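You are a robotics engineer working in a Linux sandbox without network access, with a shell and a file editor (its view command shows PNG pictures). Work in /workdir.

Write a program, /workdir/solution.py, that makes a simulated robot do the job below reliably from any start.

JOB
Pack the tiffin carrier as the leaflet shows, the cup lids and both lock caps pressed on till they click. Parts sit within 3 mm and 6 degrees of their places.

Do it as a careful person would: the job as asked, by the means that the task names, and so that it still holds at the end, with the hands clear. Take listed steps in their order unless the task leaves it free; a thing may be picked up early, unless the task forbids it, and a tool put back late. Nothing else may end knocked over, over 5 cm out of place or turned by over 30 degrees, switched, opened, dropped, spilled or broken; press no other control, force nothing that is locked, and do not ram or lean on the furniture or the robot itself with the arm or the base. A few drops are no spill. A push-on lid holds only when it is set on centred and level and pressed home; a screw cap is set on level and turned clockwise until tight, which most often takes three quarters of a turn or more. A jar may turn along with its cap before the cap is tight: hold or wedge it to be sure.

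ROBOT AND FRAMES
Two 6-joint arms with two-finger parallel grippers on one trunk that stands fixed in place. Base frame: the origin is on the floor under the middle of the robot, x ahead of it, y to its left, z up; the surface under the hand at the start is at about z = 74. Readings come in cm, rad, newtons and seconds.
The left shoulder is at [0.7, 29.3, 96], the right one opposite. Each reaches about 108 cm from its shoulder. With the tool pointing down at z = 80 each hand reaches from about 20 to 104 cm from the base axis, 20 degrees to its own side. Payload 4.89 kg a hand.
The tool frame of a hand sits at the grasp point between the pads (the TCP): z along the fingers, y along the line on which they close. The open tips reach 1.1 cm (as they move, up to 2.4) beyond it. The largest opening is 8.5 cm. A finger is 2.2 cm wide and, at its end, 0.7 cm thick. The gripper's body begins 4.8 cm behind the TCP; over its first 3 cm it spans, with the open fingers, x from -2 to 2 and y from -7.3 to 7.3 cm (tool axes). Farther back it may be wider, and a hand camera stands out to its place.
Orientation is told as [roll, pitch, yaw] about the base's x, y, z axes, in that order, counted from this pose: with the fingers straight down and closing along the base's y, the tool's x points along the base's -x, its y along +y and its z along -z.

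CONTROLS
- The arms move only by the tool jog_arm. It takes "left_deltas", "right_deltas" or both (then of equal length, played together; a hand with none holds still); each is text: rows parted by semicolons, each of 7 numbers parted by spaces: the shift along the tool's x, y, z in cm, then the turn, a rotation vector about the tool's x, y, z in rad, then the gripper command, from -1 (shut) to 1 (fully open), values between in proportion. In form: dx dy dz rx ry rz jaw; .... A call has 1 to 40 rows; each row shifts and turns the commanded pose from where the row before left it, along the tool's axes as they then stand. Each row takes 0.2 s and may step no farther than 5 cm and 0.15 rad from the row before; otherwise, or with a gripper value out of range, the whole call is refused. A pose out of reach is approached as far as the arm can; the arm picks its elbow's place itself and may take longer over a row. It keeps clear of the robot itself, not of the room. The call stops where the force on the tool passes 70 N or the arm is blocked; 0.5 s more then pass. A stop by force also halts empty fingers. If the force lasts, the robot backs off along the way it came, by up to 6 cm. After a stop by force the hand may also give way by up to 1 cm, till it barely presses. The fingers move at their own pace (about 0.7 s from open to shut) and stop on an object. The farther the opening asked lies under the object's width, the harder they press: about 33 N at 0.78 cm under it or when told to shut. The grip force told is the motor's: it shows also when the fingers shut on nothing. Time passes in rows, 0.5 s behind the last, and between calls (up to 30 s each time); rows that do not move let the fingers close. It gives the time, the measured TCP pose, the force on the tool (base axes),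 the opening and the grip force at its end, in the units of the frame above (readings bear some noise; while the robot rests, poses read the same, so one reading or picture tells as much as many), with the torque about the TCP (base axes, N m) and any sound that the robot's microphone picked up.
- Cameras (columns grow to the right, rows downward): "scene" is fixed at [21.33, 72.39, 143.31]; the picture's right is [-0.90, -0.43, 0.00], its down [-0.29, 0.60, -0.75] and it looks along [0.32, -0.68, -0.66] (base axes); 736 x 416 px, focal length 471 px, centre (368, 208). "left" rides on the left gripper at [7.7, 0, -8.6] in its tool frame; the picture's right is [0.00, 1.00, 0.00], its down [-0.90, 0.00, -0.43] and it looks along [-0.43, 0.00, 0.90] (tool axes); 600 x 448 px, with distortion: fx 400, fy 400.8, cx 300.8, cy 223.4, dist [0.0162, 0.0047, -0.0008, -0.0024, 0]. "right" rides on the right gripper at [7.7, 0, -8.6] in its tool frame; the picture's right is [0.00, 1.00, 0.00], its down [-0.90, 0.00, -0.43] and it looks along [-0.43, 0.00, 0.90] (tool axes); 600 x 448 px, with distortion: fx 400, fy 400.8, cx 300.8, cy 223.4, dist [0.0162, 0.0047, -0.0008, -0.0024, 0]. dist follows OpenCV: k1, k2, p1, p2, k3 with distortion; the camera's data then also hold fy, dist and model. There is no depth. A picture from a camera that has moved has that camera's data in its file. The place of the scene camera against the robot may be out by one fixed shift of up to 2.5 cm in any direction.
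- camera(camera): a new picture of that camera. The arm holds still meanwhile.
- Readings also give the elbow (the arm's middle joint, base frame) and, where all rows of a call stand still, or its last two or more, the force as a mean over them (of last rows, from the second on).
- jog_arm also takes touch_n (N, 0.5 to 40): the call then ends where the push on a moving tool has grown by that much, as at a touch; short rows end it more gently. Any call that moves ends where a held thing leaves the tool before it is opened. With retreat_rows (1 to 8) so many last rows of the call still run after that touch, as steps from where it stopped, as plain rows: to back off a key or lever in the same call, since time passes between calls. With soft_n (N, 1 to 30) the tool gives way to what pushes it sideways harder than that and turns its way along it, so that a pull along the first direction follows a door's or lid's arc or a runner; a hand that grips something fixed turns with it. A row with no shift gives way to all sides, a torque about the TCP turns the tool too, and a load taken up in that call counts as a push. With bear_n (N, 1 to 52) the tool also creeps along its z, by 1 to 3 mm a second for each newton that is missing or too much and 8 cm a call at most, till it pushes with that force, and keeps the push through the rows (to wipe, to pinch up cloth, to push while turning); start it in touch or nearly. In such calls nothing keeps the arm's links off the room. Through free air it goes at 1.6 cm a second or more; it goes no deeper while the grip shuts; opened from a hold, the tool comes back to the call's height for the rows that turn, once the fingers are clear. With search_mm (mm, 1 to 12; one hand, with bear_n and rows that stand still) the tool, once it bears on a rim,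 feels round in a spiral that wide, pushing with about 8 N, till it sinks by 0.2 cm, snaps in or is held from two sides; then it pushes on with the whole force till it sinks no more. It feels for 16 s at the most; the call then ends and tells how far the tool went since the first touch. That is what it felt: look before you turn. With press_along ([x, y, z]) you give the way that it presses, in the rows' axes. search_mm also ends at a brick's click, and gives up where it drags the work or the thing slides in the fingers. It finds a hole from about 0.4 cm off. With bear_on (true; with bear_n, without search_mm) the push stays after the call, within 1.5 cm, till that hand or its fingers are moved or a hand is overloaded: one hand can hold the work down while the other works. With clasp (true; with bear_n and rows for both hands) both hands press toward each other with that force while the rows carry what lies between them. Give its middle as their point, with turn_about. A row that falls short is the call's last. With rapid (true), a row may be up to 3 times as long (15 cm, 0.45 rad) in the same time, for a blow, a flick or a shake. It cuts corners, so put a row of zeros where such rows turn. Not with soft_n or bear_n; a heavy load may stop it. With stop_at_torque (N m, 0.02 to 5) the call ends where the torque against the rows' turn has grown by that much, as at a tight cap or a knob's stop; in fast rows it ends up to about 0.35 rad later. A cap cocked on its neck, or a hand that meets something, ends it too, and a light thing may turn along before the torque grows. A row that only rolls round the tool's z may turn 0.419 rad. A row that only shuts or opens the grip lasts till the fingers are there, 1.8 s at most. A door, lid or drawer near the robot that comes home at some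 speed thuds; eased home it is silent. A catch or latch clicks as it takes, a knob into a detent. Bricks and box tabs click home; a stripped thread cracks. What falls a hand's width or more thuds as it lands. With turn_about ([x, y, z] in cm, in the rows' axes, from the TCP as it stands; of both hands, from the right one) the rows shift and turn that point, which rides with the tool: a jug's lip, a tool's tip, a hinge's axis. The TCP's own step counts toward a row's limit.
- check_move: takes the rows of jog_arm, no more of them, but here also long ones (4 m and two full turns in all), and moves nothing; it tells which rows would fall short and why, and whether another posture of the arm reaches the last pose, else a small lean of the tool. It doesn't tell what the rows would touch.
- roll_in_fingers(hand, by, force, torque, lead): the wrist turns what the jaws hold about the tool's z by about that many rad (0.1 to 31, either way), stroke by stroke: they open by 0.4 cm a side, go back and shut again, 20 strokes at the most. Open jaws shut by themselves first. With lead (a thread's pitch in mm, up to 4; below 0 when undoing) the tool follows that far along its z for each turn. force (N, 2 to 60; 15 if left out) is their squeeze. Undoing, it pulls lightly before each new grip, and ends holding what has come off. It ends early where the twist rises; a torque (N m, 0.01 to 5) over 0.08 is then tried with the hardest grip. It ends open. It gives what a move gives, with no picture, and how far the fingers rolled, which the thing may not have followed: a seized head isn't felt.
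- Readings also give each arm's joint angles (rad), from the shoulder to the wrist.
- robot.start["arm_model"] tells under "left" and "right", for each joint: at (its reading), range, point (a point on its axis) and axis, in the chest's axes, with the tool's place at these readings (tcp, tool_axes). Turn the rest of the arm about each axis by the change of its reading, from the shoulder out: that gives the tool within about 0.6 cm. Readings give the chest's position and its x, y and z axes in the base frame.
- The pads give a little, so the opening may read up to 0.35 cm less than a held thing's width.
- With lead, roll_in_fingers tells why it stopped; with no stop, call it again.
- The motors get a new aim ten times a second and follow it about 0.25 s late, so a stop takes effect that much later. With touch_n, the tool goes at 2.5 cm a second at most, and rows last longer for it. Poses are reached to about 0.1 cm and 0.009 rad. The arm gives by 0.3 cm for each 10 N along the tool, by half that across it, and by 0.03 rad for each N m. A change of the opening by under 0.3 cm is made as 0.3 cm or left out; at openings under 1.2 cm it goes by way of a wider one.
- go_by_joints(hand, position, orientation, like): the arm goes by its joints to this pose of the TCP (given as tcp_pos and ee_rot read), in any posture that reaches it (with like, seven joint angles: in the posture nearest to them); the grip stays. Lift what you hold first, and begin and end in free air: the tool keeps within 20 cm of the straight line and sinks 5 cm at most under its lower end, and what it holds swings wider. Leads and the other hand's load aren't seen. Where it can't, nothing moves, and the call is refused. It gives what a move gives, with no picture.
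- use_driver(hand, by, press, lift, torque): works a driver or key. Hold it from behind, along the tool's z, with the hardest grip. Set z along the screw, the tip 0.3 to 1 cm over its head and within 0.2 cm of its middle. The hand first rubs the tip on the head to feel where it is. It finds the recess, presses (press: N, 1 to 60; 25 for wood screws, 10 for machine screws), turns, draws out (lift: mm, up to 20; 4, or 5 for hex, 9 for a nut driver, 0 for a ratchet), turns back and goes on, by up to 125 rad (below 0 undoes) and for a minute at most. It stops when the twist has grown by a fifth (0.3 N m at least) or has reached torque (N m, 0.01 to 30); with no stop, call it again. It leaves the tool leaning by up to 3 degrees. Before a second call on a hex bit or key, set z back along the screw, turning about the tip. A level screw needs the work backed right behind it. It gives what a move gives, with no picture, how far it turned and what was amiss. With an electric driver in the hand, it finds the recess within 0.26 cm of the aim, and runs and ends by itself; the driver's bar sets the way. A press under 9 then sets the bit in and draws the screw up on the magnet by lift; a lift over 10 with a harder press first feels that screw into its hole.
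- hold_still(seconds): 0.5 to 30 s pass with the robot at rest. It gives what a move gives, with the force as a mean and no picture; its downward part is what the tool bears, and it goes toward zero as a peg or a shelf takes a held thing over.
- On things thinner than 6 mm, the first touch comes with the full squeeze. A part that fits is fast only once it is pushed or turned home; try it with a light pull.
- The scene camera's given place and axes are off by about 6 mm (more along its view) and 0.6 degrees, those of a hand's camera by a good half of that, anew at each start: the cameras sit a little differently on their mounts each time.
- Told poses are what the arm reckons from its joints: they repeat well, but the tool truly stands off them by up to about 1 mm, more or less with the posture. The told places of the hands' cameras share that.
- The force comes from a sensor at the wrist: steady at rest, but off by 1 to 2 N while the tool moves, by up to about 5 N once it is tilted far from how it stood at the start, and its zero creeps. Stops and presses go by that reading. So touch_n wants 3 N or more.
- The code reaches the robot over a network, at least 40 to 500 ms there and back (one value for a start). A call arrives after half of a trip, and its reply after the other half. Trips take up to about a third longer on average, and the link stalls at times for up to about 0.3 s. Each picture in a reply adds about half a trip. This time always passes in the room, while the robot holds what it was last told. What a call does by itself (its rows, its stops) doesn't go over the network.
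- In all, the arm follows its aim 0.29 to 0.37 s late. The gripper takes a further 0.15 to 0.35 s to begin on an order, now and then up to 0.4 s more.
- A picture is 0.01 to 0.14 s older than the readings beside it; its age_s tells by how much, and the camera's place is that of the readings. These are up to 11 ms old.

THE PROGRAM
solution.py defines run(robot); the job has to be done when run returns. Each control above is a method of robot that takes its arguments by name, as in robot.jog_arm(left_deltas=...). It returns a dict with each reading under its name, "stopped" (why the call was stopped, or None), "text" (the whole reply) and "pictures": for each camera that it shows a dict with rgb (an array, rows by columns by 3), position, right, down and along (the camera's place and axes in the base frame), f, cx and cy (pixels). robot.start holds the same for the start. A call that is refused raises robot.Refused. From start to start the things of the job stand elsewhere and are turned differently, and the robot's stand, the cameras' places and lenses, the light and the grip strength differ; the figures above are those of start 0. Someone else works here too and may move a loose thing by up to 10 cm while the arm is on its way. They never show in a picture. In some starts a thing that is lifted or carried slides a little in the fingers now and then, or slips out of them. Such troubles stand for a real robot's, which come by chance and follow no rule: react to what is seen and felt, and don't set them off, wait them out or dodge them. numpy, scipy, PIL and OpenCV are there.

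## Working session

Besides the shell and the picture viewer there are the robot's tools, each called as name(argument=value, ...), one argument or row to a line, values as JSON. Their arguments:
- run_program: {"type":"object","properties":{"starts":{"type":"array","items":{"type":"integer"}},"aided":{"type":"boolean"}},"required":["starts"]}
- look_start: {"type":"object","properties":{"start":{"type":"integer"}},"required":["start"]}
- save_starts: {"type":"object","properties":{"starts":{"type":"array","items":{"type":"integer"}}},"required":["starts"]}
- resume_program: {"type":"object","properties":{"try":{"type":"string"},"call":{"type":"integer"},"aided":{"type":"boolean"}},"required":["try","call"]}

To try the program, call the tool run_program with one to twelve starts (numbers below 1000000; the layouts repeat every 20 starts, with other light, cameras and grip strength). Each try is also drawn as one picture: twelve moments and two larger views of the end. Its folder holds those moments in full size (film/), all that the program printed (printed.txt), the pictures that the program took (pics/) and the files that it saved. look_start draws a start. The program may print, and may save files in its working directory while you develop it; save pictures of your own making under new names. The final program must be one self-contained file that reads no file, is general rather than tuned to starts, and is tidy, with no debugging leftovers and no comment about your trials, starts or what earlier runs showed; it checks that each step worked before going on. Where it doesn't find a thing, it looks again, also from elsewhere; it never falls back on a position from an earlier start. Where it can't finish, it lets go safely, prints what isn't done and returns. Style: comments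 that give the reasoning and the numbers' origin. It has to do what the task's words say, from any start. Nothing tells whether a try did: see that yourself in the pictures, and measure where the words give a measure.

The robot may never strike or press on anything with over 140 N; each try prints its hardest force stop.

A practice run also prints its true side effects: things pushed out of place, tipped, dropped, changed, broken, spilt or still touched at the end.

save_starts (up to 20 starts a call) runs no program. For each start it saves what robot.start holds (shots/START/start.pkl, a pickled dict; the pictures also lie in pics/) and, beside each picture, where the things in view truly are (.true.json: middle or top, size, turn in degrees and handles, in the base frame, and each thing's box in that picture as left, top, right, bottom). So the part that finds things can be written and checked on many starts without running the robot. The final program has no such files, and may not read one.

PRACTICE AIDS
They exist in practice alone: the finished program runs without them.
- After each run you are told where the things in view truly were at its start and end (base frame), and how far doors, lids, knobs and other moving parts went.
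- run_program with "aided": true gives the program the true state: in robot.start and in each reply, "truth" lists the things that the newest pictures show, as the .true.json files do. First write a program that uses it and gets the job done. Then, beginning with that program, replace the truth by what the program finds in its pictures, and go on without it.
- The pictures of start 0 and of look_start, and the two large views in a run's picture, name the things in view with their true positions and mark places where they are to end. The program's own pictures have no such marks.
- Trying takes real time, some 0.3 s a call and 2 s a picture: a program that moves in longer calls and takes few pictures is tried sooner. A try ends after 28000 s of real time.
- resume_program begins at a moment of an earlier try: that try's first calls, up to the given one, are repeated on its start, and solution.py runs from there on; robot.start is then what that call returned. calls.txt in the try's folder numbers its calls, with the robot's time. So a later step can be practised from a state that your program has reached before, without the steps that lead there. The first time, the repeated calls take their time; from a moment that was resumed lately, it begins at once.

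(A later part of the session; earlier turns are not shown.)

```bash
cd /workdir && wc -l src/* && cat src/00_head.py src/10_geometry.py src/20_parts.py
```

```text
   10 src/00_head.py
   89 src/10_geometry.py
  359 src/20_parts.py
  258 src/30_vision.py
  180 src/40_arm.py
  117 src/50_room.py
  290 src/60_bench.py
  377 src/70_job.py
 1680 total
"""Packs the tiffin carrier in the order of its leaflet.

The hand cameras map the table and are calibrated on a tier. Every part is measured again by
laying a model of its edges over two close pictures, carried by whichever arm and grasp have the
most room, set down by touch and checked in its seat. Lids and caps are pressed till they click.
A step that fails is tried again after a new look.

Lengths are in cm and poses are 4 x 4 matrices in the base frame, unless a comment says otherwise.
"""

import collections
import functools
import itertools
import math

import cv2
import numpy as np
from scipy.spatial.transform import Rotation

inverse = np.linalg.inv
length = np.linalg.norm


class Setback(Exception):
    """A step did not work. It may be tried again after a new look."""


class Slipped(Setback):
    """The part is no longer in the fingers."""


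# ---------------------------------------------------------------------------- geometry

def pose(rotation=np.eye(3), position=(0, 0, 0)):
    result = np.eye(4)
    result[:3, :3], result[:3, 3] = rotation, position
    return result


def shift(x=0.0, y=0.0, z=0.0):
    return pose(position=(x, y, z))


def turn(axis, degrees):
    return twist(np.r_[0, 0, 0, math.radians(degrees) * np.eye(3)["xyz".index(axis)]])


def twist(step):
    """The pose for a shift (first three numbers) and a rotation vector (last three, rad)."""
    return pose(cv2.Rodrigues(np.array(step[3:6], float))[0], step[:3])


def untwist(frame):
    return np.r_[frame[:3, 3], Rotation.from_matrix(frame[:3, :3]).as_rotvec()]


def moved(frame, points):
    return np.asarray(points, float) @ frame[:3, :3].T + frame[:3, 3]


def unit(vectors):
    return vectors / np.maximum(length(vectors, axis=-1, keepdims=True), 1e-9)


def angle_between(a, b):
    return math.degrees(math.atan2(length(np.cross(a, b)), np.dot(a, b)))


def tilt_of(frame):
    return angle_between(frame[:3, 2], (0, 0, 1))


def yaw_of(frame):
    return math.degrees(math.atan2(frame[1, 0], frame[0, 0]))


def upright(position, yaw=0.0):
    return shift(*position) @ turn("z", yaw)


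def gap_between(a, b):
    """How far two poses lie apart, seen from above."""
    return length(a[:2, 3] - b[:2, 3])


def circle(radius, z=0.0, middle=(0, 0), count=None):
    """Points on a level circle, by default some 5 mm apart."""
    count = count or max(6, round(4 * math.pi * radius))
    angles = (np.arange(count) + 0.5) * 2 * math.pi / count
    return np.c_[middle[0] + radius * np.cos(angles), middle[1] + radius * np.sin(angles),
                 np.full(count, z)]


def box_corners(box):
    """The corners of a box that is given as (x0, x1, y0, y1, z0, z1)."""
    return np.array(list(itertools.product(box[0:2], box[2:4], box[4:6])), float)


DOWN = turn("y", 180)  # the tool with its fingers down, closing along the base's y

# ---------------------------------------------------------------------------- the parts
# Sizes are measured from close pictures of the parts. A part's frame stands at its foot as it
# rests on the board, with x along its eyes, sleeves or length.

TABLE, BOARD = 74.0, 75.0
ROD_X, ROD_TOP = 8.0, 18.9
LIGHT, WARM, YELLOW, GREEN, RED = range(5)  # the channels of a Shot


def edge(points, channel):
    """Samples of an edge. Seen from the camera, the channel is higher to the left of their order."""
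    return np.c_[points, unit(np.gradient(points, axis=0)), np.full(len(points), channel)]


def straight(start, end, count=None):
    count = count or 2 + round(2 * length(np.subtract(end, start)))
    return np.linspace(start, end, count)


def lathe(profile, middle=(0, 0), count=None):
    """Points on a turned shape that is given as (radius, z) pairs."""
    return np.vstack([circle(radius, z, middle, count) for radius, z in profile])


def wall(radius, top, middle=(0, 0)):
    return lathe([(radius, z) for z in np.arange(top, 0, -0.8)], middle)


def outline(body, eye, channel, count=48):
    """The edge that a convex body shows to an eye."""
    rays = body - eye
    along = unit(rays.mean(0))
    right = unit(np.cross(along, np.eye(3)[np.argmin(abs(along))]))
    flat = np.c_[rays @ right, rays @ np.cross(right, along)] / (rays @ along)[:, None]
    hull = cv2.convexHull(flat.astype(np.float32), returnPoints=False).ravel()
    hull = np.r_[hull, hull[0]]
    run = np.r_[0, np.cumsum(length(np.diff(flat[hull], axis=0), axis=1))]
    steps = (np.arange(count) + 0.5) * run[-1] / count
    return edge(np.stack([np.interp(steps, run, body[hull, axis]) for axis in range(3)], 1), channel)


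def tip_reach(opening):
    """How far the fingertips lie beyond the TCP: 2.4 when shut, less as their 5.7 cm links swing out."""
    return 2.4 - 5.7 + math.sqrt(5.7 ** 2 - max(opening / 2 - 0.6, 0) ** 2)


def pinch(point, opening, lean=0.0):
    """The tool pose with the middle of the fingertips at a point, leaning about the closing line."""
    return shift(*point) @ turn("y", lean) @ DOWN @ shift(z=-tip_reach(opening))


Grasp = collections.namedtuple("Grasp", "cost tool width")  # the tool's pose is in the part's frame


class Kind:
    """What the program knows about one sort of part."""

    name = None
    count = 1           # how many there are
    colour = None       # limits of log(red / green) and log(green / blue) of a telling patch
    patch = None        # that patch's area and height
    height = None
    body = None         # points that span its outline
    shell = None        # points that a hand has to keep clear of
    spin = 15           # it looks and fits the same after a turn by so many degrees
    distance = 19       # from where a close look is taken
    width = None        # between the pads
    squeeze = 0.0       # the opening asked to hold it; 0 is the full force
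    play = 0.7          # room for each finger on the way down to it
    drop = 0.0          # it is let go this far over its place; with 0 it is set down by touch
    leans = (0, 12, -12, 24, -24)
    soft = False        # it dents, so the fingers feel their way to it
    threaded = False    # it goes over or between the rods
    eye = None          # where a rod enters it
    least_shown = 0.25  # the share of its edges that a picture has to show
    # How it can move between the flat pads: along them, across them and down, and about these ways.
    slack = (0.02, 0.05, 1, 1, 10, 1)

    @property
    def middle(self):
        return np.array([0, 0, self.height / 2])

    @property
    def radius(self):
        return length(self.shell[:, :2], axis=1).max()

    def edges(self, eye):
        return outline(self.body, eye, WARM)

    def spins(self):
        return [turn("z", angle) for angle in range(0, 360, self.spin)]

    def levelled(self, place):
        """The nearest pose in which the part rests flat."""
        return upright(moved(place, self.middle) - self.middle, yaw_of(place))

    def other_rests(self, place):
        """Further poses in which it may have come to rest after a fall."""
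        return []

    def grasp(self, lean):
        raise NotImplementedError

    def grasps(self):
        """The ways to hold it. An upright tool is the plainest; a lean gains reach or room."""
        return [Grasp(abs(lean) / 12, self.grasp(lean), self.width) for lean in self.leans]


class Frame(Kind):
    name = "frame"
    colour, patch = (-0.15, 0.1, -0.22, 0.09), (163, 1.3)
    height, spin, distance = 1.4, 180, 32
    body = lathe([(7.2, 0.5), (7.2, 1.4)])
    shell = np.vstack([lathe([(r, 1.4) for r in (2, 4, 6, 7.2)])]
                      + [lathe([(0.3, z) for z in np.arange(ROD_TOP, 0, -0.8)], (x, 0), 4) for x in (-ROD_X, ROD_X)])

    def edges(self, eye):
        rim = circle(7.2, 1.4, count=64)
        found = [edge(rim, LIGHT)[abs(rim[:, 1]) > 1.2]]
        for sign in (-1, 1):  # the lugs that carry the rods
            corners = sign * np.array([[7.4, -1, 0], [8.75, -1, 0], [8.75, 1, 0], [7.4, 1, 0]]) + (0, 0, 1.26)
            found += [edge(straight(a, b, 7)[1:-1], LIGHT) for a, b in zip(corners, corners[1:])]
        return np.vstack(found)


def ring_ends(z):
    """The free outer edges of the two steel rings that go over the rods."""
    rings = np.vstack([edge(circle(0.88, z, (x, 0), 24), LIGHT) for x in (-ROD_X, ROD_X)])
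    return rings[abs(rings[:, 0]) > 7.6]


class Tier(Kind):
    """White inside with a navy rim. It is pinched by its wall, as it is too wide for the jaws."""

    colour, patch = (-0.15, 0.12, -0.2, 0.12), (139, 5.1)
    height, spin, distance = 5.2, 180, 29
    width, play, threaded, eye = 0.44, 1.1, True, (ROD_X, 0, 4.2)
    slack = (0.15, 0.1, 1, 2, 10, 3)  # the pads align its wall, so sliding along them only turns it
    body = lathe([(6.3, 0), (6.9, 1.5), (6.9, 5.2)])
    rim = edge(circle(6.663, 5.1, count=72), LIGHT)
    eyes = ring_ends(4.62)
    shell = np.vstack([wall(6.9, 5.2), circle(6.66, 5.2), eyes[:, :3], lathe([(1, 0.5), (3, 0.5), (5, 0.5)])])

    def __init__(self, name, paint, fittings):
        self.name = name
        self.paint = paint  # the outer wall's log(red / green) and log(green / blue)
        self.fittings = np.vstack(fittings)
        self.shell = np.vstack([self.shell, self.fittings[:, :3]])

    def edges(self, eye):
        inner = self.fittings[:, :3]  # these show only through the mouth
        at_rim = inner + (eye - inner) * ((5.2 - inner[:, 2]) / (eye[2] - inner[:, 2]))[:, None]
        return np.vstack([self.rim, self.eyes, self.fittings[length(at_rim[:, :2], axis=1) < 6.4]])

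    def grasps(self):
        # Square to the eyes, the hand keeps farthest from the rods. The tips go 2.7 cm down the wall.
        return [Grasp(abs(swing) / 20 + abs(lean) / 12, turn("z", swing) @ shift(y=6.78) @ turn("z", flip)
                      @ pinch((0, 0, 2.5), self.width, lean), self.width)
                for swing in (0, 15, -15, 30, -30, 45, -45) for flip in (0, 180) for lean in self.leans]


def ring_seats(middles, outer, inner):
    return [edge(circle(radius, 1.2, middle, 24)[::way], LIGHT)
            for middle in middles for radius, way in ((outer, 1), (inner, -1))]


class Cup(Kind):
    name, count = "dhal cup", 2
    colour, patch = (0.05, 0.37, 0.5, 2.5), (17, 2.8)
    height, width, squeeze = 3.0, 5.0, 4.6
    body = lathe([(2.25, 0), (2.53, 3.0)])
    shell = np.vstack([wall(2.5, 3.0), circle(1.2, 3.0)])

    def edges(self, eye):
        # The wall mirrors what is around it, so only the rim tells.
        return np.vstack([edge(circle(2.35, 3.0, count=48), WARM), edge(circle(2.53, 3.0, count=24), LIGHT)])

    def grasp(self, lean):
        return pinch((0, 0, 1.5), self.width, lean)


class Lid(Kind):
    name, count = "cup lid", 2
    colour, patch = (0.22, 0.75, 0.45, 2.0), (29, 1.1)
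    height, width, squeeze = 1.6, 5.8, 5.3
    body = lathe([(2.92, 0.15), (2.92, 1.47), (2.7, 1.66)], count=72)
    shell = np.vstack([wall(2.9, 1.6), lathe([(0.6, 1.6), (1.8, 1.6)])])

    def grasp(self, lean):
        return pinch((0, 0, 0.35 + 0.8 * abs(math.sin(math.radians(lean)))), self.width, lean)


def rounded_box(half, radius):
    ball = unit(np.array(list(itertools.product((0, 0.5, 1), repeat=3))[1:])) * radius
    signs = np.array(list(itertools.product((-1, 1), repeat=3)))
    return (signs[:, None] * (np.subtract(half, radius) + ball)).reshape(-1, 3) + (0, 0, half[2])


class Roti(Kind):
    name, count = "roti parcel", 2
    colour, patch = (-1.0, -0.15, 0.33, 2.0), (9, 3.0)  # the leaf band
    height, spin, distance = 3.2, 180, 22
    width, squeeze = 3.95, 3.6
    # The gap between the two parcels takes only the thin end of a finger, hence the shallow
    # grip and the release just above the floor.
    drop = 0.35
    body = rounded_box((4.22, 2.04, 1.68), 0.6)
    shell = np.vstack([straight((-4.0, y, z), (4.0, y, z)) for y, z in
                       ((-2, 1), (-2, 2), (-1.9, 3), (-1, 3.2), (0, 3.2), (1, 3.2), (1.9, 3), (2, 2), (2, 1))])
    band = np.vstack([edge(straight((1.1 * s, -1.3 * s, 3.2), (1.1 * s, 1.3 * s, 3.2), 8), GREEN) for s in (-1, 1)])

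    def edges(self, eye):
        return np.vstack([outline(self.body, eye, YELLOW, 64), self.band])

    def grasps(self):
        return [Grasp(abs(lean) / 12 + abs(x), pinch((x, 0, 2.25), self.width, lean), self.width)
                for x in (0, 2, -2) for lean in self.leans]


class Vadai(Kind):
    name, count = "vadai", 4
    colour, patch = (0.3, 0.8, 0.36, 1.6), (14, 1.1)
    height, distance = 2.2, 17
    width, soft = 4.15, True
    drop = 0.35  # keeps the fingers off the seat's ring and the load off the vadai
    slack = (0.02, 0.05, 1, 0, 0, 0)  # its outline hardly tells a tilt, and it settles flat by itself
    body = lathe([(1.15 + 0.93 * math.cos(a), 1.15 + 1.1 * math.sin(a)) for a in np.linspace(-1.5, 1.5, 15)], count=40)
    shell = lathe([(2.1, 1.1), (1.8, 1.9), (1.1, 2.2)])

    def grasps(self):
        # It is widest 1.15 cm up. The shallower grip is for taking it out of a ring again.
        return [Grasp(abs(lean) / 12 + cost, pinch((0, 0, z), self.width, lean), self.width)
                for z, cost in ((0.65, 0), (1.0, 5)) for lean in self.leans]


class Cover(Kind):
    name = "cover"
    colour, patch = (-1.0, -0.13, -0.05, 0.45), (145, 0.9)
    height, distance, width = 3.3, 29, 2.39
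    play, threaded = 1.1, True
    body = lathe([(6.94, 0.7), (6.94, 1.0)], count=72)
    shell = np.vstack([lathe([(r, 0.95) for r in (2.5, 4, 5.5, 6.9)]), wall(1.2, 3.3)])

    def edges(self, eye):
        return outline(self.body, eye, GREEN, 72)

    def grasp(self, lean):
        return pinch((0, 0, 1.4 + 0.8 * abs(math.sin(math.radians(lean)))), self.width, lean)


class Handle(Kind):
    name = "handle"
    colour, patch = (0.1, 0.45, 0.25, 0.65), (13, 6.8)  # the wooden bar
    height, spin, distance, width = 7.7, 180, 27, 1.77
    play, threaded, eye = 1.1, True, (ROD_X, 0, 0)
    slack = (0.1, 0.1, 1, 10, 10, 1.5)  # the round bar can also roll
    sleeves = ring_ends(2.2)
    bar = moved(shift(z=6.83) @ turn("y", 90), lathe([(0.88, -3.6), (0.88, 3.6)], count=32))
    body = np.vstack([bar] + [wall(0.88, 2.2, (x, 0)) for x in (-ROD_X, ROD_X)])
    shell = np.vstack([body[len(bar):]] + [straight((-3.6, y, z), (3.6, y, z)) for y, z in
                                           ((-0.88, 6.83), (0, 7.7), (0.88, 6.83))]
                      + [straight((s * 5.8, y, 2.2), (s * 5.8, y, 6.3)) for s in (-1, 1) for y in (-0.3, 0.3)]
                      + [straight((-5.3, 0, 7.1), (5.3, 0, 7.1))])

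    def edges(self, eye):
        return np.vstack([outline(self.bar, eye, YELLOW, 40), self.sleeves])

    def grasps(self):
        # The frame may stand so near that the hand has to roll round the bar, away from a rod.
        return [Grasp(abs(lean) / 12 + abs(roll) / 12 + abs(x), shift(x, 0, 6.83) @ turn("x", roll)
                      @ pinch((0, 0, 0), self.width, lean) @ shift(z=1.3), self.width)
                for x in (0, 2, -2) for roll in (0, 15, -15, 30, -30) for lean in self.leans]


class Cap(Kind):
    """It rests on its side, with the bore at -x and the closed, coned end at +x."""

    name, count = "lock cap", 2
    colour, patch = (-0.05, 0.5, 0.42, 3.0), (3.6, 0.85)
    height, distance, width, squeeze = 1.7, 15, 1.69, 1.22
    play, threaded, eye = 0.9, True, (-1.05, 0, 0.85)
    drop = 0.25  # well on the rod by then, it slides the rest, and the fingers keep off the handle
    lying = shift(x=-1.05, z=0.85) @ turn("y", 90)  # from its own axes: z from the bore to the top
    body = moved(lying, lathe([(0.825, 0), (0.825, 1.77), (0.45, 2.08)], count=32))
    shell = moved(lying, lathe([(0.85, 0), (0.85, 0.9), (0.85, 1.75), (0.48, 2.1)]))

    def edges(self, eye):
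        return outline(self.body, eye, WARM, 40)

    def spins(self):
        return [self.lying @ spin @ inverse(self.lying) for spin in super().spins()]

    def standing(self, place):
        return shift(*moved(place, self.middle)) @ turn("y", -90) @ shift(*-self.middle)

    def levelled(self, place):
        return super().levelled(place) if place[2, 0] < 0.7 else self.standing(place)

    def other_rests(self, place):
        return [self.standing(place)]

    def grasps(self):
        # Leaning 45 degrees toward the closed end, the tool leans as much the other way once the
        # cap stands upright. One corner of the 2.2 cm wide fingertips keeps 1.7 mm off the board,
        # the other may stand out past the bore unless the cap stands on it. Unflipped, the camera
        # looks down on the lying cap and from the side at the rod.
        found = []
        for lean, flip in itertools.product((45, 33, 57, 22, 0, 70, 90), (0, 180)):
            cos, sin = math.cos(math.radians(lean)), math.sin(math.radians(lean))
            tips = (1.1 * cos - 1.5, 0, 0.17 + 1.1 * sin) if lean < 60 else (1.1 * cos - 0.8, 0, 0.85 - cos)
            found.append(Grasp(abs(lean - 45) / 12 + flip / 90, pinch(tips, self.width, lean) @ turn("z", flip), self.width))
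        # By its ends it can be taken away from a neighbour or an edge.
        return found + [Grasp(4, pinch((0, 0, 0.3), 2.1) @ turn("z", yaw), 2.1) for yaw in (90, 270)]


class Board(Kind):
    name, size = "board", (34, 88)
    colour, height = (0.18, 0.42, -0.02, 0.19), 1.0
    body = box_corners((-17, 17, -44, 44, 0, 1))
    shell = np.vstack([straight(a, b) for a, b in zip(body[[1, 3, 7, 5]], body[[3, 7, 5, 1]])])

    def edges(self, eye):
        return outline(self.body, eye, RED, 120)


class Pins(Kind):
    """The two pins in the board on which the handle stands at first."""

    name = "pins"
    shell = np.vstack([wall(0.35, 1.3, (x, 0)) for x in (-ROD_X, ROD_X)])


class Leaflet(Kind):
    """An A3 sheet that leans back by 30 degrees. Its frame lies 2.5 cm behind its foot."""

    name, size = "leaflet", (5, 42)
    colour = (-0.12, 0.08, -0.12, 0.1)
    shell = np.vstack([straight((s / 2 - 3, -22, s * 0.87), (s / 2 - 3, 22, s * 0.87), 23) for s in range(1, 33, 2)])


CUP_SEATS = [(0, -3.29), (0, 3.29)]
VADAI_SEATS = list(itertools.product((-2.61, 2.61), repeat=2))
GREEN_TIER = Tier("green tier", (-0.17, 0.31), ring_seats(CUP_SEATS, 2.666, 2.36))
CREAM_TIER = Tier("cream tier", (0.16, 0.33),
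                  [edge(straight((5.5 * s, 0.135 * s, 2.2), (-5.5 * s, 0.135 * s, 2.2)), LIGHT) for s in (-1, 1)])
PINK_TIER = Tier("pink tier", (0.45, 0.0), ring_seats(VADAI_SEATS, 2.51, 2.215))
TIERS = (GREEN_TIER, CREAM_TIER, PINK_TIER)
FRAME, CUP, LID, ROTI, VADAI = Frame(), Cup(), Lid(), Roti(), Vadai()
COVER, HANDLE, CAP = Cover(), Handle(), Cap()
KINDS = (FRAME, *TIERS, CUP, LID, ROTI, VADAI, COVER, HANDLE, CAP)


def finger_boxes(opening):
    """The finger on the +y side, from its tip to its linkage, as boxes in the tool frame."""
    inner, tip = opening / 2, tip_reach(opening)
    return np.array([(-half, half, inner, inner + thick, tip - far, tip - near) for half, thick, near, far in
                     ((1.1, 0.65, 0, 0.65), (1.1, 1.3, 0.65, 3.9), (0.8, 1.8, 2.6, 3.4), (0.8, 2.3, 3.4, 4.2),
                      (0.8, 3.2, 4.2, 5.6), (1.95, 1.3, 3.9, 7.0), (1.0, 4.3, 5.6, 7.5))])
```

```bash
cd /workdir && cat src/70_job.py
```

```text
# ---------------------------------------------------------------------------- the job

# The leaflet's steps after the frame, in its order, with each part's place in the frame's axes.
# The frame's plate is 1.3 high, each tier adds 4.7 and has a floor of 0.5.
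STEPS = (
    (GREEN_TIER, [shift(z=1.3)]),
    (CUP, [shift(x, y, 1.8) for x, y in CUP_SEATS]),
    (LID, [shift(x, y, 3.8) for x, y in CUP_SEATS]),
    (CREAM_TIER, [shift(z=6.0)]),
    (ROTI, [shift(0, y, 6.5) for y in (-2.5, 2.5)]),
    (PINK_TIER, [shift(z=10.7)]),
    (VADAI, [shift(x, y, 11.2) for x, y in VADAI_SEATS]),
    (COVER, [shift(z=15.3)]),
    (HANDLE, [shift(z=15.3)]),
    (CAP, [shift(x, 0, 17.6) @ inverse(CAP.lying) for x in (-ROD_X, ROD_X)]),
)

Stance = collections.namedtuple("Stance", "cost tool opening")
Plan = collections.namedtuple("Plan", "cost arm part grasp pick put")
NO_STANCE = Stance(math.inf, None, None)
TOO_HARD = 16  # a plan's cost; one with 2 mm of room at both ends and the arm stretched stays under it


class Packer(Bench):

    # ---- planning

    def rise(self, kind, place):
        """How far a part has to go straight up from a place before it is free to travel."""
        if not self.in_carrier(kind, place):
            return 5.0
        return max(5.0, self.frame.pose[2, 3] + ROD_TOP + 0.7 - moved(place, kind.shell)[:, 2].min())

    def stances(self, arm, part, place):
        """For each of the kind's grasps, the best way to hold the part at a place."""
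        kind, rise = part.kind, self.rise(part.kind, place)
        room = functools.lru_cache(None)(lambda opening: self.room(arm, opening, part))
        stances = []
        for grasp in kind.grasps():
            best = NO_STANCE
            for tool in (place @ spin @ grasp.tool for spin in kind.spins()):
                # Shut, the hand goes straight up or down; level pads bear the weight best.
                shut = room(grasp.width).strain(tool, rise) / 2 + 5 * abs(tool[2, 1])
                for play in (kind.play, 0.45, 0.25):
                    cost, opening = shut + 6 * max(0, 0.6 - play), grasp.width + 2 * play
                    if cost < best.cost:
                        cost += room(opening).strain(tool, rise, backed)
                    if cost < best.cost:
                        best = Stance(cost, tool, opening)
            stances.append(best)
        return stances

    @staticmethod
    def combine(arm, part, picks, puts):
        return min((Plan(grasp.cost + pick.cost + put.cost, arm, part, grasp, pick, put)
                    for grasp, pick, put in zip(part.kind.grasps(), picks, puts)), key=lambda plan: plan.cost)

    def plan(self, arms, parts, goal):
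        """The cheapest way for one of the arms to carry one of the parts straight to the goal."""
        plans = []
        for arm in arms:
            puts = self.stances(arm, parts[0], raised(goal, parts[0].kind.drop))
            plans += [self.combine(arm, part, self.stances(arm, part, part.pose), puts) for part in parts]
        return min(plans, key=lambda plan: plan.cost + (plan.arm is not self.carrier_seen_by))

    def free_places(self, part):
        """Level places on the board with room for the part and the fingers, those both arms reach first."""
        half = np.divide(Board.size, 2) - part.kind.radius - 0.5
        spots = moved(self.board.pose, [(x, y, 1.0) for x in np.arange(-half[0], half[0], 3)
                                        for y in np.arange(-half[1], half[1], 3)])
        others = np.vstack([other.shell for other in self.parts if other is not part])[:, :2]
        for spot in sorted(spots, key=lambda spot: length(spot[:2] - (55, 0))):
            if length(others - spot[:2], axis=1).min() > part.kind.radius + 2.5:
                yaws = range(0, 360, 45) if part.kind is CAP else range(0, part.kind.spin, 45)
                yield from (upright(spot, yaw) for yaw in yaws)

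    def plan_relay(self, part, goal):
        """A carry to a free place on the board, from where the part can go straight to the goal."""
        picks = [self.stances(arm, part, part.pose) for arm in self.arms]
        puts = [self.stances(arm, part, raised(goal, part.kind.drop)) for arm in self.arms]
        best, best_cost = None, math.inf
        for place in itertools.islice(self.free_places(part), 24):
            there = [self.stances(arm, part, place) for arm in self.arms]
            first, second = (min(map(self.combine, self.arms, [part] * 2, *ends), key=lambda plan: plan.cost)
                             for ends in ((picks, there), (there, puts)))
            if first.cost + second.cost < best_cost:
                best, best_cost = first, first.cost + second.cost
            if best_cost < 8:
                break
        if best is None:
            raise Setback(f"no hand can bring the {part.kind.name} to its place")
        return best

    # ---- picking and placing

    def pick(self, plan):
        arm, part, kind = plan.arm, plan.part, plan.part.kind
        hold, rise = inverse(plan.grasp.tool), self.rise(kind, part.pose)
        arm.grip(plan.pick.opening)
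        self.travel(arm, backed(plan.pick.tool, rise))
        if rise > 5:
            arm.move(backed(plan.pick.tool, 5), step=2.0)
        # A last look: from here the hand only goes straight down, so little of the arm's error is left.
        place, score = fit(kind, plan.pick.tool @ hold, [arm.shoot()], spread(0.3, 0.3, 0, 0, 0, 2))
        if score < 0.55:
            raise Setback(f"the {kind.name} is no longer under the hand")
        part.pose, tool = place, place @ plan.grasp.tool
        arm.move(backed(tool, 4.5), step=1.0)
        try:
            if arm.feel_to(tool) > 0.3:
                raise Setback(f"the fingers met something on their way to the {kind.name}")
            if not arm.close_on(kind, plan.grasp.width):
                raise Setback(f"the fingers did not get hold of the {kind.name}")
        except Setback:
            self.let_go(arm, plan.pick.opening, rise)
            raise
        arm.load, arm.hold = part, hold
        if kind is HANDLE and not self.pins:
            self.pins = [Part(Pins(), place)]
        arm.move(raised(tool, rise), step=1.0)

    def let_go(self, arm, opening, rise):
        if arm.load:
            arm.load.pose, arm.load = arm.aim @ arm.hold, None
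        arm.grip(opening)
        arm.follow(arm.path_to(backed(arm.aim, 3), 0.6))
        arm.move(backed(arm.aim, rise - 3), step=2.0)

    def check_hold(self, arm):
        """Sees how the part sits in the fingers, where it may have slid. Gives the picture."""
        shot, kind = arm.shoot(), arm.load.kind
        pads = upright(moved(shot.tool, (0, moved(arm.hold, kind.middle)[1], tip_reach(kind.width) - 0.8)),
                       yaw_of(shot.tool @ turn("z", 90)) - 90)

        def slid(slack):
            guesses = [raised(pads @ turn("y", swing) @ inverse(pads) @ shot.tool @ arm.hold, -down)
                       for down in (0, 0.5, 1.0) for swing in {-slack[4], 0, slack[4]}]
            return best_fit(kind, guesses, [shot], spread(*slack), 3, (24, 14, 8, 5, 3, 2), pads)

        # One picture tells a tilt only to some degrees, so a tilt has to fit clearly better than none.
        place, score = slid(np.multiply(kind.slack, (1, 1, 1, 0, 0, 1)))
        tilted, tilted_score = slid(kind.slack)
        if tilted_score > score + 0.1:
            place, score = tilted, tilted_score
        if score < 0.35:
            if arm.holds(kind, kind.width):
                raise Setback(f"the {kind.name} is not seen in the fingers")
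            raise Slipped(f"the {kind.name} is not in the fingers")
        arm.hold = inverse(shot.tool) @ place
        shot.hide(moved(place, kind.body))
        return shot

    def hover(self, arm, seat, rise):
        """Holds the load straight over a seat in the carrier, by what the pictures there show of both."""
        for _ in range(3):
            tool = raised(self.frame.pose @ seat @ inverse(arm.hold), rise)
            self.travel(arm, tool) if gap_between(tool, arm.aim) > 3 else arm.move(tool, step=1.5)
            shot = self.check_hold(arm)
            # A carrier that is elsewhere gives under 0.4. The cover may hide it altogether, and
            # then its place as measured before the pick has to do.
            if (self.fit_carrier([shot], spread(0.15, 0.15, 0, 0, 0, 0.7)) < 0.42
                    and Match(shot, Carrier(self.packed), self.frame.pose, 3).enough_shown):
                raise Setback("the carrier is not seen under the hand")
            off = untwist(inverse(arm.aim) @ raised(self.frame.pose @ seat @ inverse(arm.hold), rise))
            if length(off[:3]) < 0.4 and length(off[3:]) < 0.06:
                return

    def put_in(self, plan):
        arm, kind = plan.arm, plan.part.kind
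        seat = inverse(self.frame.pose) @ plan.put.tool @ inverse(plan.grasp.tool)
        high = self.rise(kind, self.frame.pose @ seat)
        low = high if kind.threaded else min(high, 5.5)
        if low < high:
            self.hover(arm, seat, high)
        # A cup has only 1.1 mm of play in its ring; where it meets the ring, it is tried all round.
        for nudge in [(0, 0, 0)] * 2 + list(circle(0.3 if kind.threaded else 0.15, count=6)[[0, 3, 1, 4, 2, 5]]):
            self.hover(arm, seat, low)
            tool = shift(*nudge) @ self.frame.pose @ seat @ inverse(arm.hold)
            arm.move(raised(tool, low - 0.1), step=1.0)
            if self.lower(arm, tool, seat):
                self.let_go(arm, plan.put.opening, high)
                return
            arm.move(raised(tool, low), step=0.7)
        raise Setback(f"the {kind.name} does not go into its place")

    @staticmethod
    def lower(arm, tool, seat):
        """Takes the load down to its seat. False where something stops it on the way."""
        kind = arm.load.kind
        deeper = 0.0 if kind.drop else 0.3  # what is set down by touch is aimed a little into its seat
        if kind.eye is None:  # a rim or a ring would stop it 5 to 7 mm too high
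            return arm.feel_to(raised(tool, -deeper)) < deeper + 0.38
        # Slowly over the rods' pointed tips. Once 3 mm of them are in, a firmer push lets them guide it.
        return (arm.feel_to(raised(tool, ROD_TOP - 0.9 - moved(seat, kind.eye)[2])) < 0.6
                and arm.feel_to(raised(tool, -deeper), 6.0) < deeper + 0.75)

    def put_down(self, arm, place, opening):
        """Sets the load down by touch at a pose of it on the board, or where it was taken."""
        rise = self.rise(arm.load.kind, place)
        self.travel(arm, raised(place @ inverse(arm.hold), rise))
        try:
            self.check_hold(arm)
        except Slipped:
            raise
        except Setback:
            pass  # set down by touch, it comes to no harm wherever it is in the fingers
        tool = place @ inverse(arm.hold)
        arm.move(raised(tool, rise - 0.1), step=1.0)
        arm.feel_to(raised(tool, -0.15))
        self.let_go(arm, opening, rise)

    def unload(self, arm, opening):
        """Frees the hand: back where the load was taken, else at a free place, else straight down."""
        room = self.room(arm, opening, arm.load)
        elsewhere = (place for place in itertools.islice(self.free_places(arm.load), 60)
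                     if room.strain(place @ inverse(arm.hold), 5) < 5)
        for place in itertools.chain([arm.load.pose], itertools.islice(elsewhere, 3)):
            try:
                return self.put_down(arm, place, opening)
            except Slipped:
                raise
            except Setback:
                if not arm.load:
                    raise
        height = moved(arm.aim @ arm.hold, arm.load.kind.body)[:, 2].min() - TABLE
        arm.feel_to(raised(arm.aim, -height))
        self.let_go(arm, opening, max(5, height))

    def carry(self, plan):
        arm, part = plan.arm, plan.part
        goal = plan.put.tool @ inverse(plan.grasp.tool)
        try:
            try:
                self.pick(plan)
                if self.in_carrier(part.kind, goal):
                    self.put_in(plan)
                else:
                    self.put_down(arm, goal, plan.put.opening)
            except Setback as trouble:
                if arm.load and not isinstance(trouble, Slipped):
                    self.unload(arm, plan.pick.opening)
                raise
        except Slipped:
            place = part.kind.levelled(arm.aim @ arm.hold)
            floor = goal[2, 3] - part.kind.drop if self.in_carrier(part.kind, place) else BOARD
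            self.let_go(arm, plan.grasp.width + 0.5, max(5, BOARD + ROD_TOP + 3 - arm.aim[2, 3]))
            part.pose = raised(place, floor - place[2, 3])
            raise

    # ---- checking and pressing

    def goal(self, kind, seat):
        """Where a part belongs. A lid belongs on its cup as that really stands."""
        goal = self.frame.pose @ seat
        if kind is LID:
            cup = min((part for part in self.packed if part.kind is CUP), key=lambda cup: gap_between(cup.pose, goal))
            goal[:2, 3] = cup.pose[:2, 3]
        return goal

    def sits(self, part, seat):
        """Whether a part, as last measured, is at its place: within 3 mm and 6 degrees, less a margin."""
        kind, goal = part.kind, self.goal(part.kind, seat)
        off = part.middle - moved(goal, kind.middle)
        swing = min(math.degrees(length(untwist(inverse(goal @ spin) @ part.pose)[3:])) for spin in kind.spins())
        if kind.spin < 180:
            axis = 0 if kind is CAP else 2
            swing = angle_between(part.pose[:3, axis], goal[:3, axis])
        # The rods themselves hold what is threaded on them, and the frame may have given a little.
        return length(off[:2]) < (0.5 if kind.threaded else 0.28) and abs(off[2]) < 0.4 and swing < 5

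    def check(self, arm, part, seat):
        shots = self.find(arm, part)
        if not self.in_carrier(part.kind, part.pose):
            return False
        if not part.kind.threaded:
            self.fit_carrier(shots, spread(0.3, 0.3, 0.3, 0, 0, 2))
        return self.sits(part, seat)

    def press_stance(self, arm, part, top, opening):
        room, best = self.room(arm, opening, part), NO_STANCE
        for yaw, lean in itertools.product(range(0, 360, 15), Kind.leans):
            tool = shift(*top) @ turn("z", yaw) @ pinch((0, 0, 0), opening, lean)
            if part.kind is LID:  # a leaning fingertip touches with its lower edge, 1.1 cm off its middle
                tool = tool @ shift(x=1.1 * np.sign(tool[2, 0]) * (lean != 0))
            cost = abs(lean) / 4 + room.strain(tool, self.rise(part.kind, part.pose))
            if cost < best.cost:
                best = Stance(cost, tool, opening)
        return best

    def press(self, arm, part):
        """Presses a lid or a cap with the fingertips, harder and harder, till it clicks."""
        top = part.middle + (0, 0, 0.8 if part.kind is LID else 1.05)
        # The rods stand outside the frame's foot, so a push on a cap aims inward or it would tip the frame.
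        push = (0, 0, -1) + (part.kind is CAP) * 0.2 * unit((self.frame.pose[:3, 3] - top) * (1, 1, 0))
        stances = {other: self.press_stance(other, part, top, 2.0 if part.kind is LID else 0.0) for other in self.arms}
        arm = min(stances, key=lambda other: stances[other].cost + 2 * (other is not arm))
        _, tool, opening = stances[arm]
        if tool is None:
            raise Setback(f"no hand can press on the {part.kind.name}")
        rise = self.rise(part.kind, part.pose)
        self.travel(arm, raised(tool, rise))
        arm.grip(opening)
        arm.move(raised(tool, 1.2), step=1.5)
        arm.clicked = False
        if 0 < arm.feel_to(raised(tool, -0.6)) < 1.1:
            for force in (14, 24, 34, 43, 52):
                if not arm.clicked:
                    arm.follow([arm.aim] * 6, bear_n=force, press_along=list(unit(push) @ tool[:3, :3]))
            arm.follow([arm.aim])
        arm.follow(arm.path_to(raised(tool, 1.5), 0.5))
        arm.shoot()
        arm.move(raised(tool, rise), step=2.0)
        arm.grip(FULL_OPENING)
        if not arm.clicked:
            raise Setback(f"the {part.kind.name} did not click")

    # ---- the steps

    def attempt(self, kind, seat):
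        """One try at filling a seat. False where it only brought the part within reach."""
        self.search(kind)
        # A part that lies amiss in the carrier is in the way of any other.
        parts = [part for part in self.loose(kind) if self.in_carrier(kind, part.pose)] or self.loose(kind)
        cost, arm, part, *_ = self.plan(self.arms, parts, self.goal(kind, seat))
        if cost > TOO_HARD:  # perhaps only by the rough pose, so the nearer arm takes a close look
            arm = self.arms[int(part.pose[1, 3] < 0)]
        elif self.carrier_seen_by is not arm:
            self.find_carrier(arm)
        if not self.check(arm, part, seat):
            goal = self.goal(kind, seat)
            plan = self.plan([arm], [part], goal)
            if plan.cost > TOO_HARD or self.carrier_seen_by is not arm:
                if self.plan(self.arms, [part], goal).cost > TOO_HARD:
                    self.carry(self.plan_relay(part, goal))
                return False
            self.carry(plan)
            if not self.check(arm, part, seat):
                raise Setback(f"the {kind.name} does not sit right")
        if kind in (LID, CAP):
            self.press(arm, part)
        part.seat = seat if kind.threaded else inverse(self.frame.pose) @ part.pose
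        self.packed.append(part)
        if kind.threaded and kind is not CAP:
            self.set_carrier(shift(*(part.pose[:2, 3] - self.frame.pose[:2, 3])) @ self.frame.pose)
        return True

    def fill(self, kind, seat):
        for _ in range(10):
            try:
                if self.attempt(kind, seat):
                    return
            except Setback as trouble:
                print(f"Trying again: {trouble}.")
                self.carrier_seen_by = None
        raise Setback(f"the {kind.name} could not be packed")

    def stand_clear(self):
        for arm in self.arms:
            try:
                self.park(arm)
            except Setback as trouble:
                print(f"Not parked: {trouble}.")


def run(robot):
    packer = Packer(robot)
    to_do = [(kind, seat) for kind, seats in STEPS for seat in seats]
    try:
        packer.survey()
        while to_do:
            packer.fill(*to_do[0])
            to_do.pop(0)
        print("The tiffin carrier is packed.")
    except Setback as trouble:
        print(f"Giving up: {trouble}. Not packed: {', '.join(kind.name for kind, _ in to_do)}.")
    packer.stand_clear()
```

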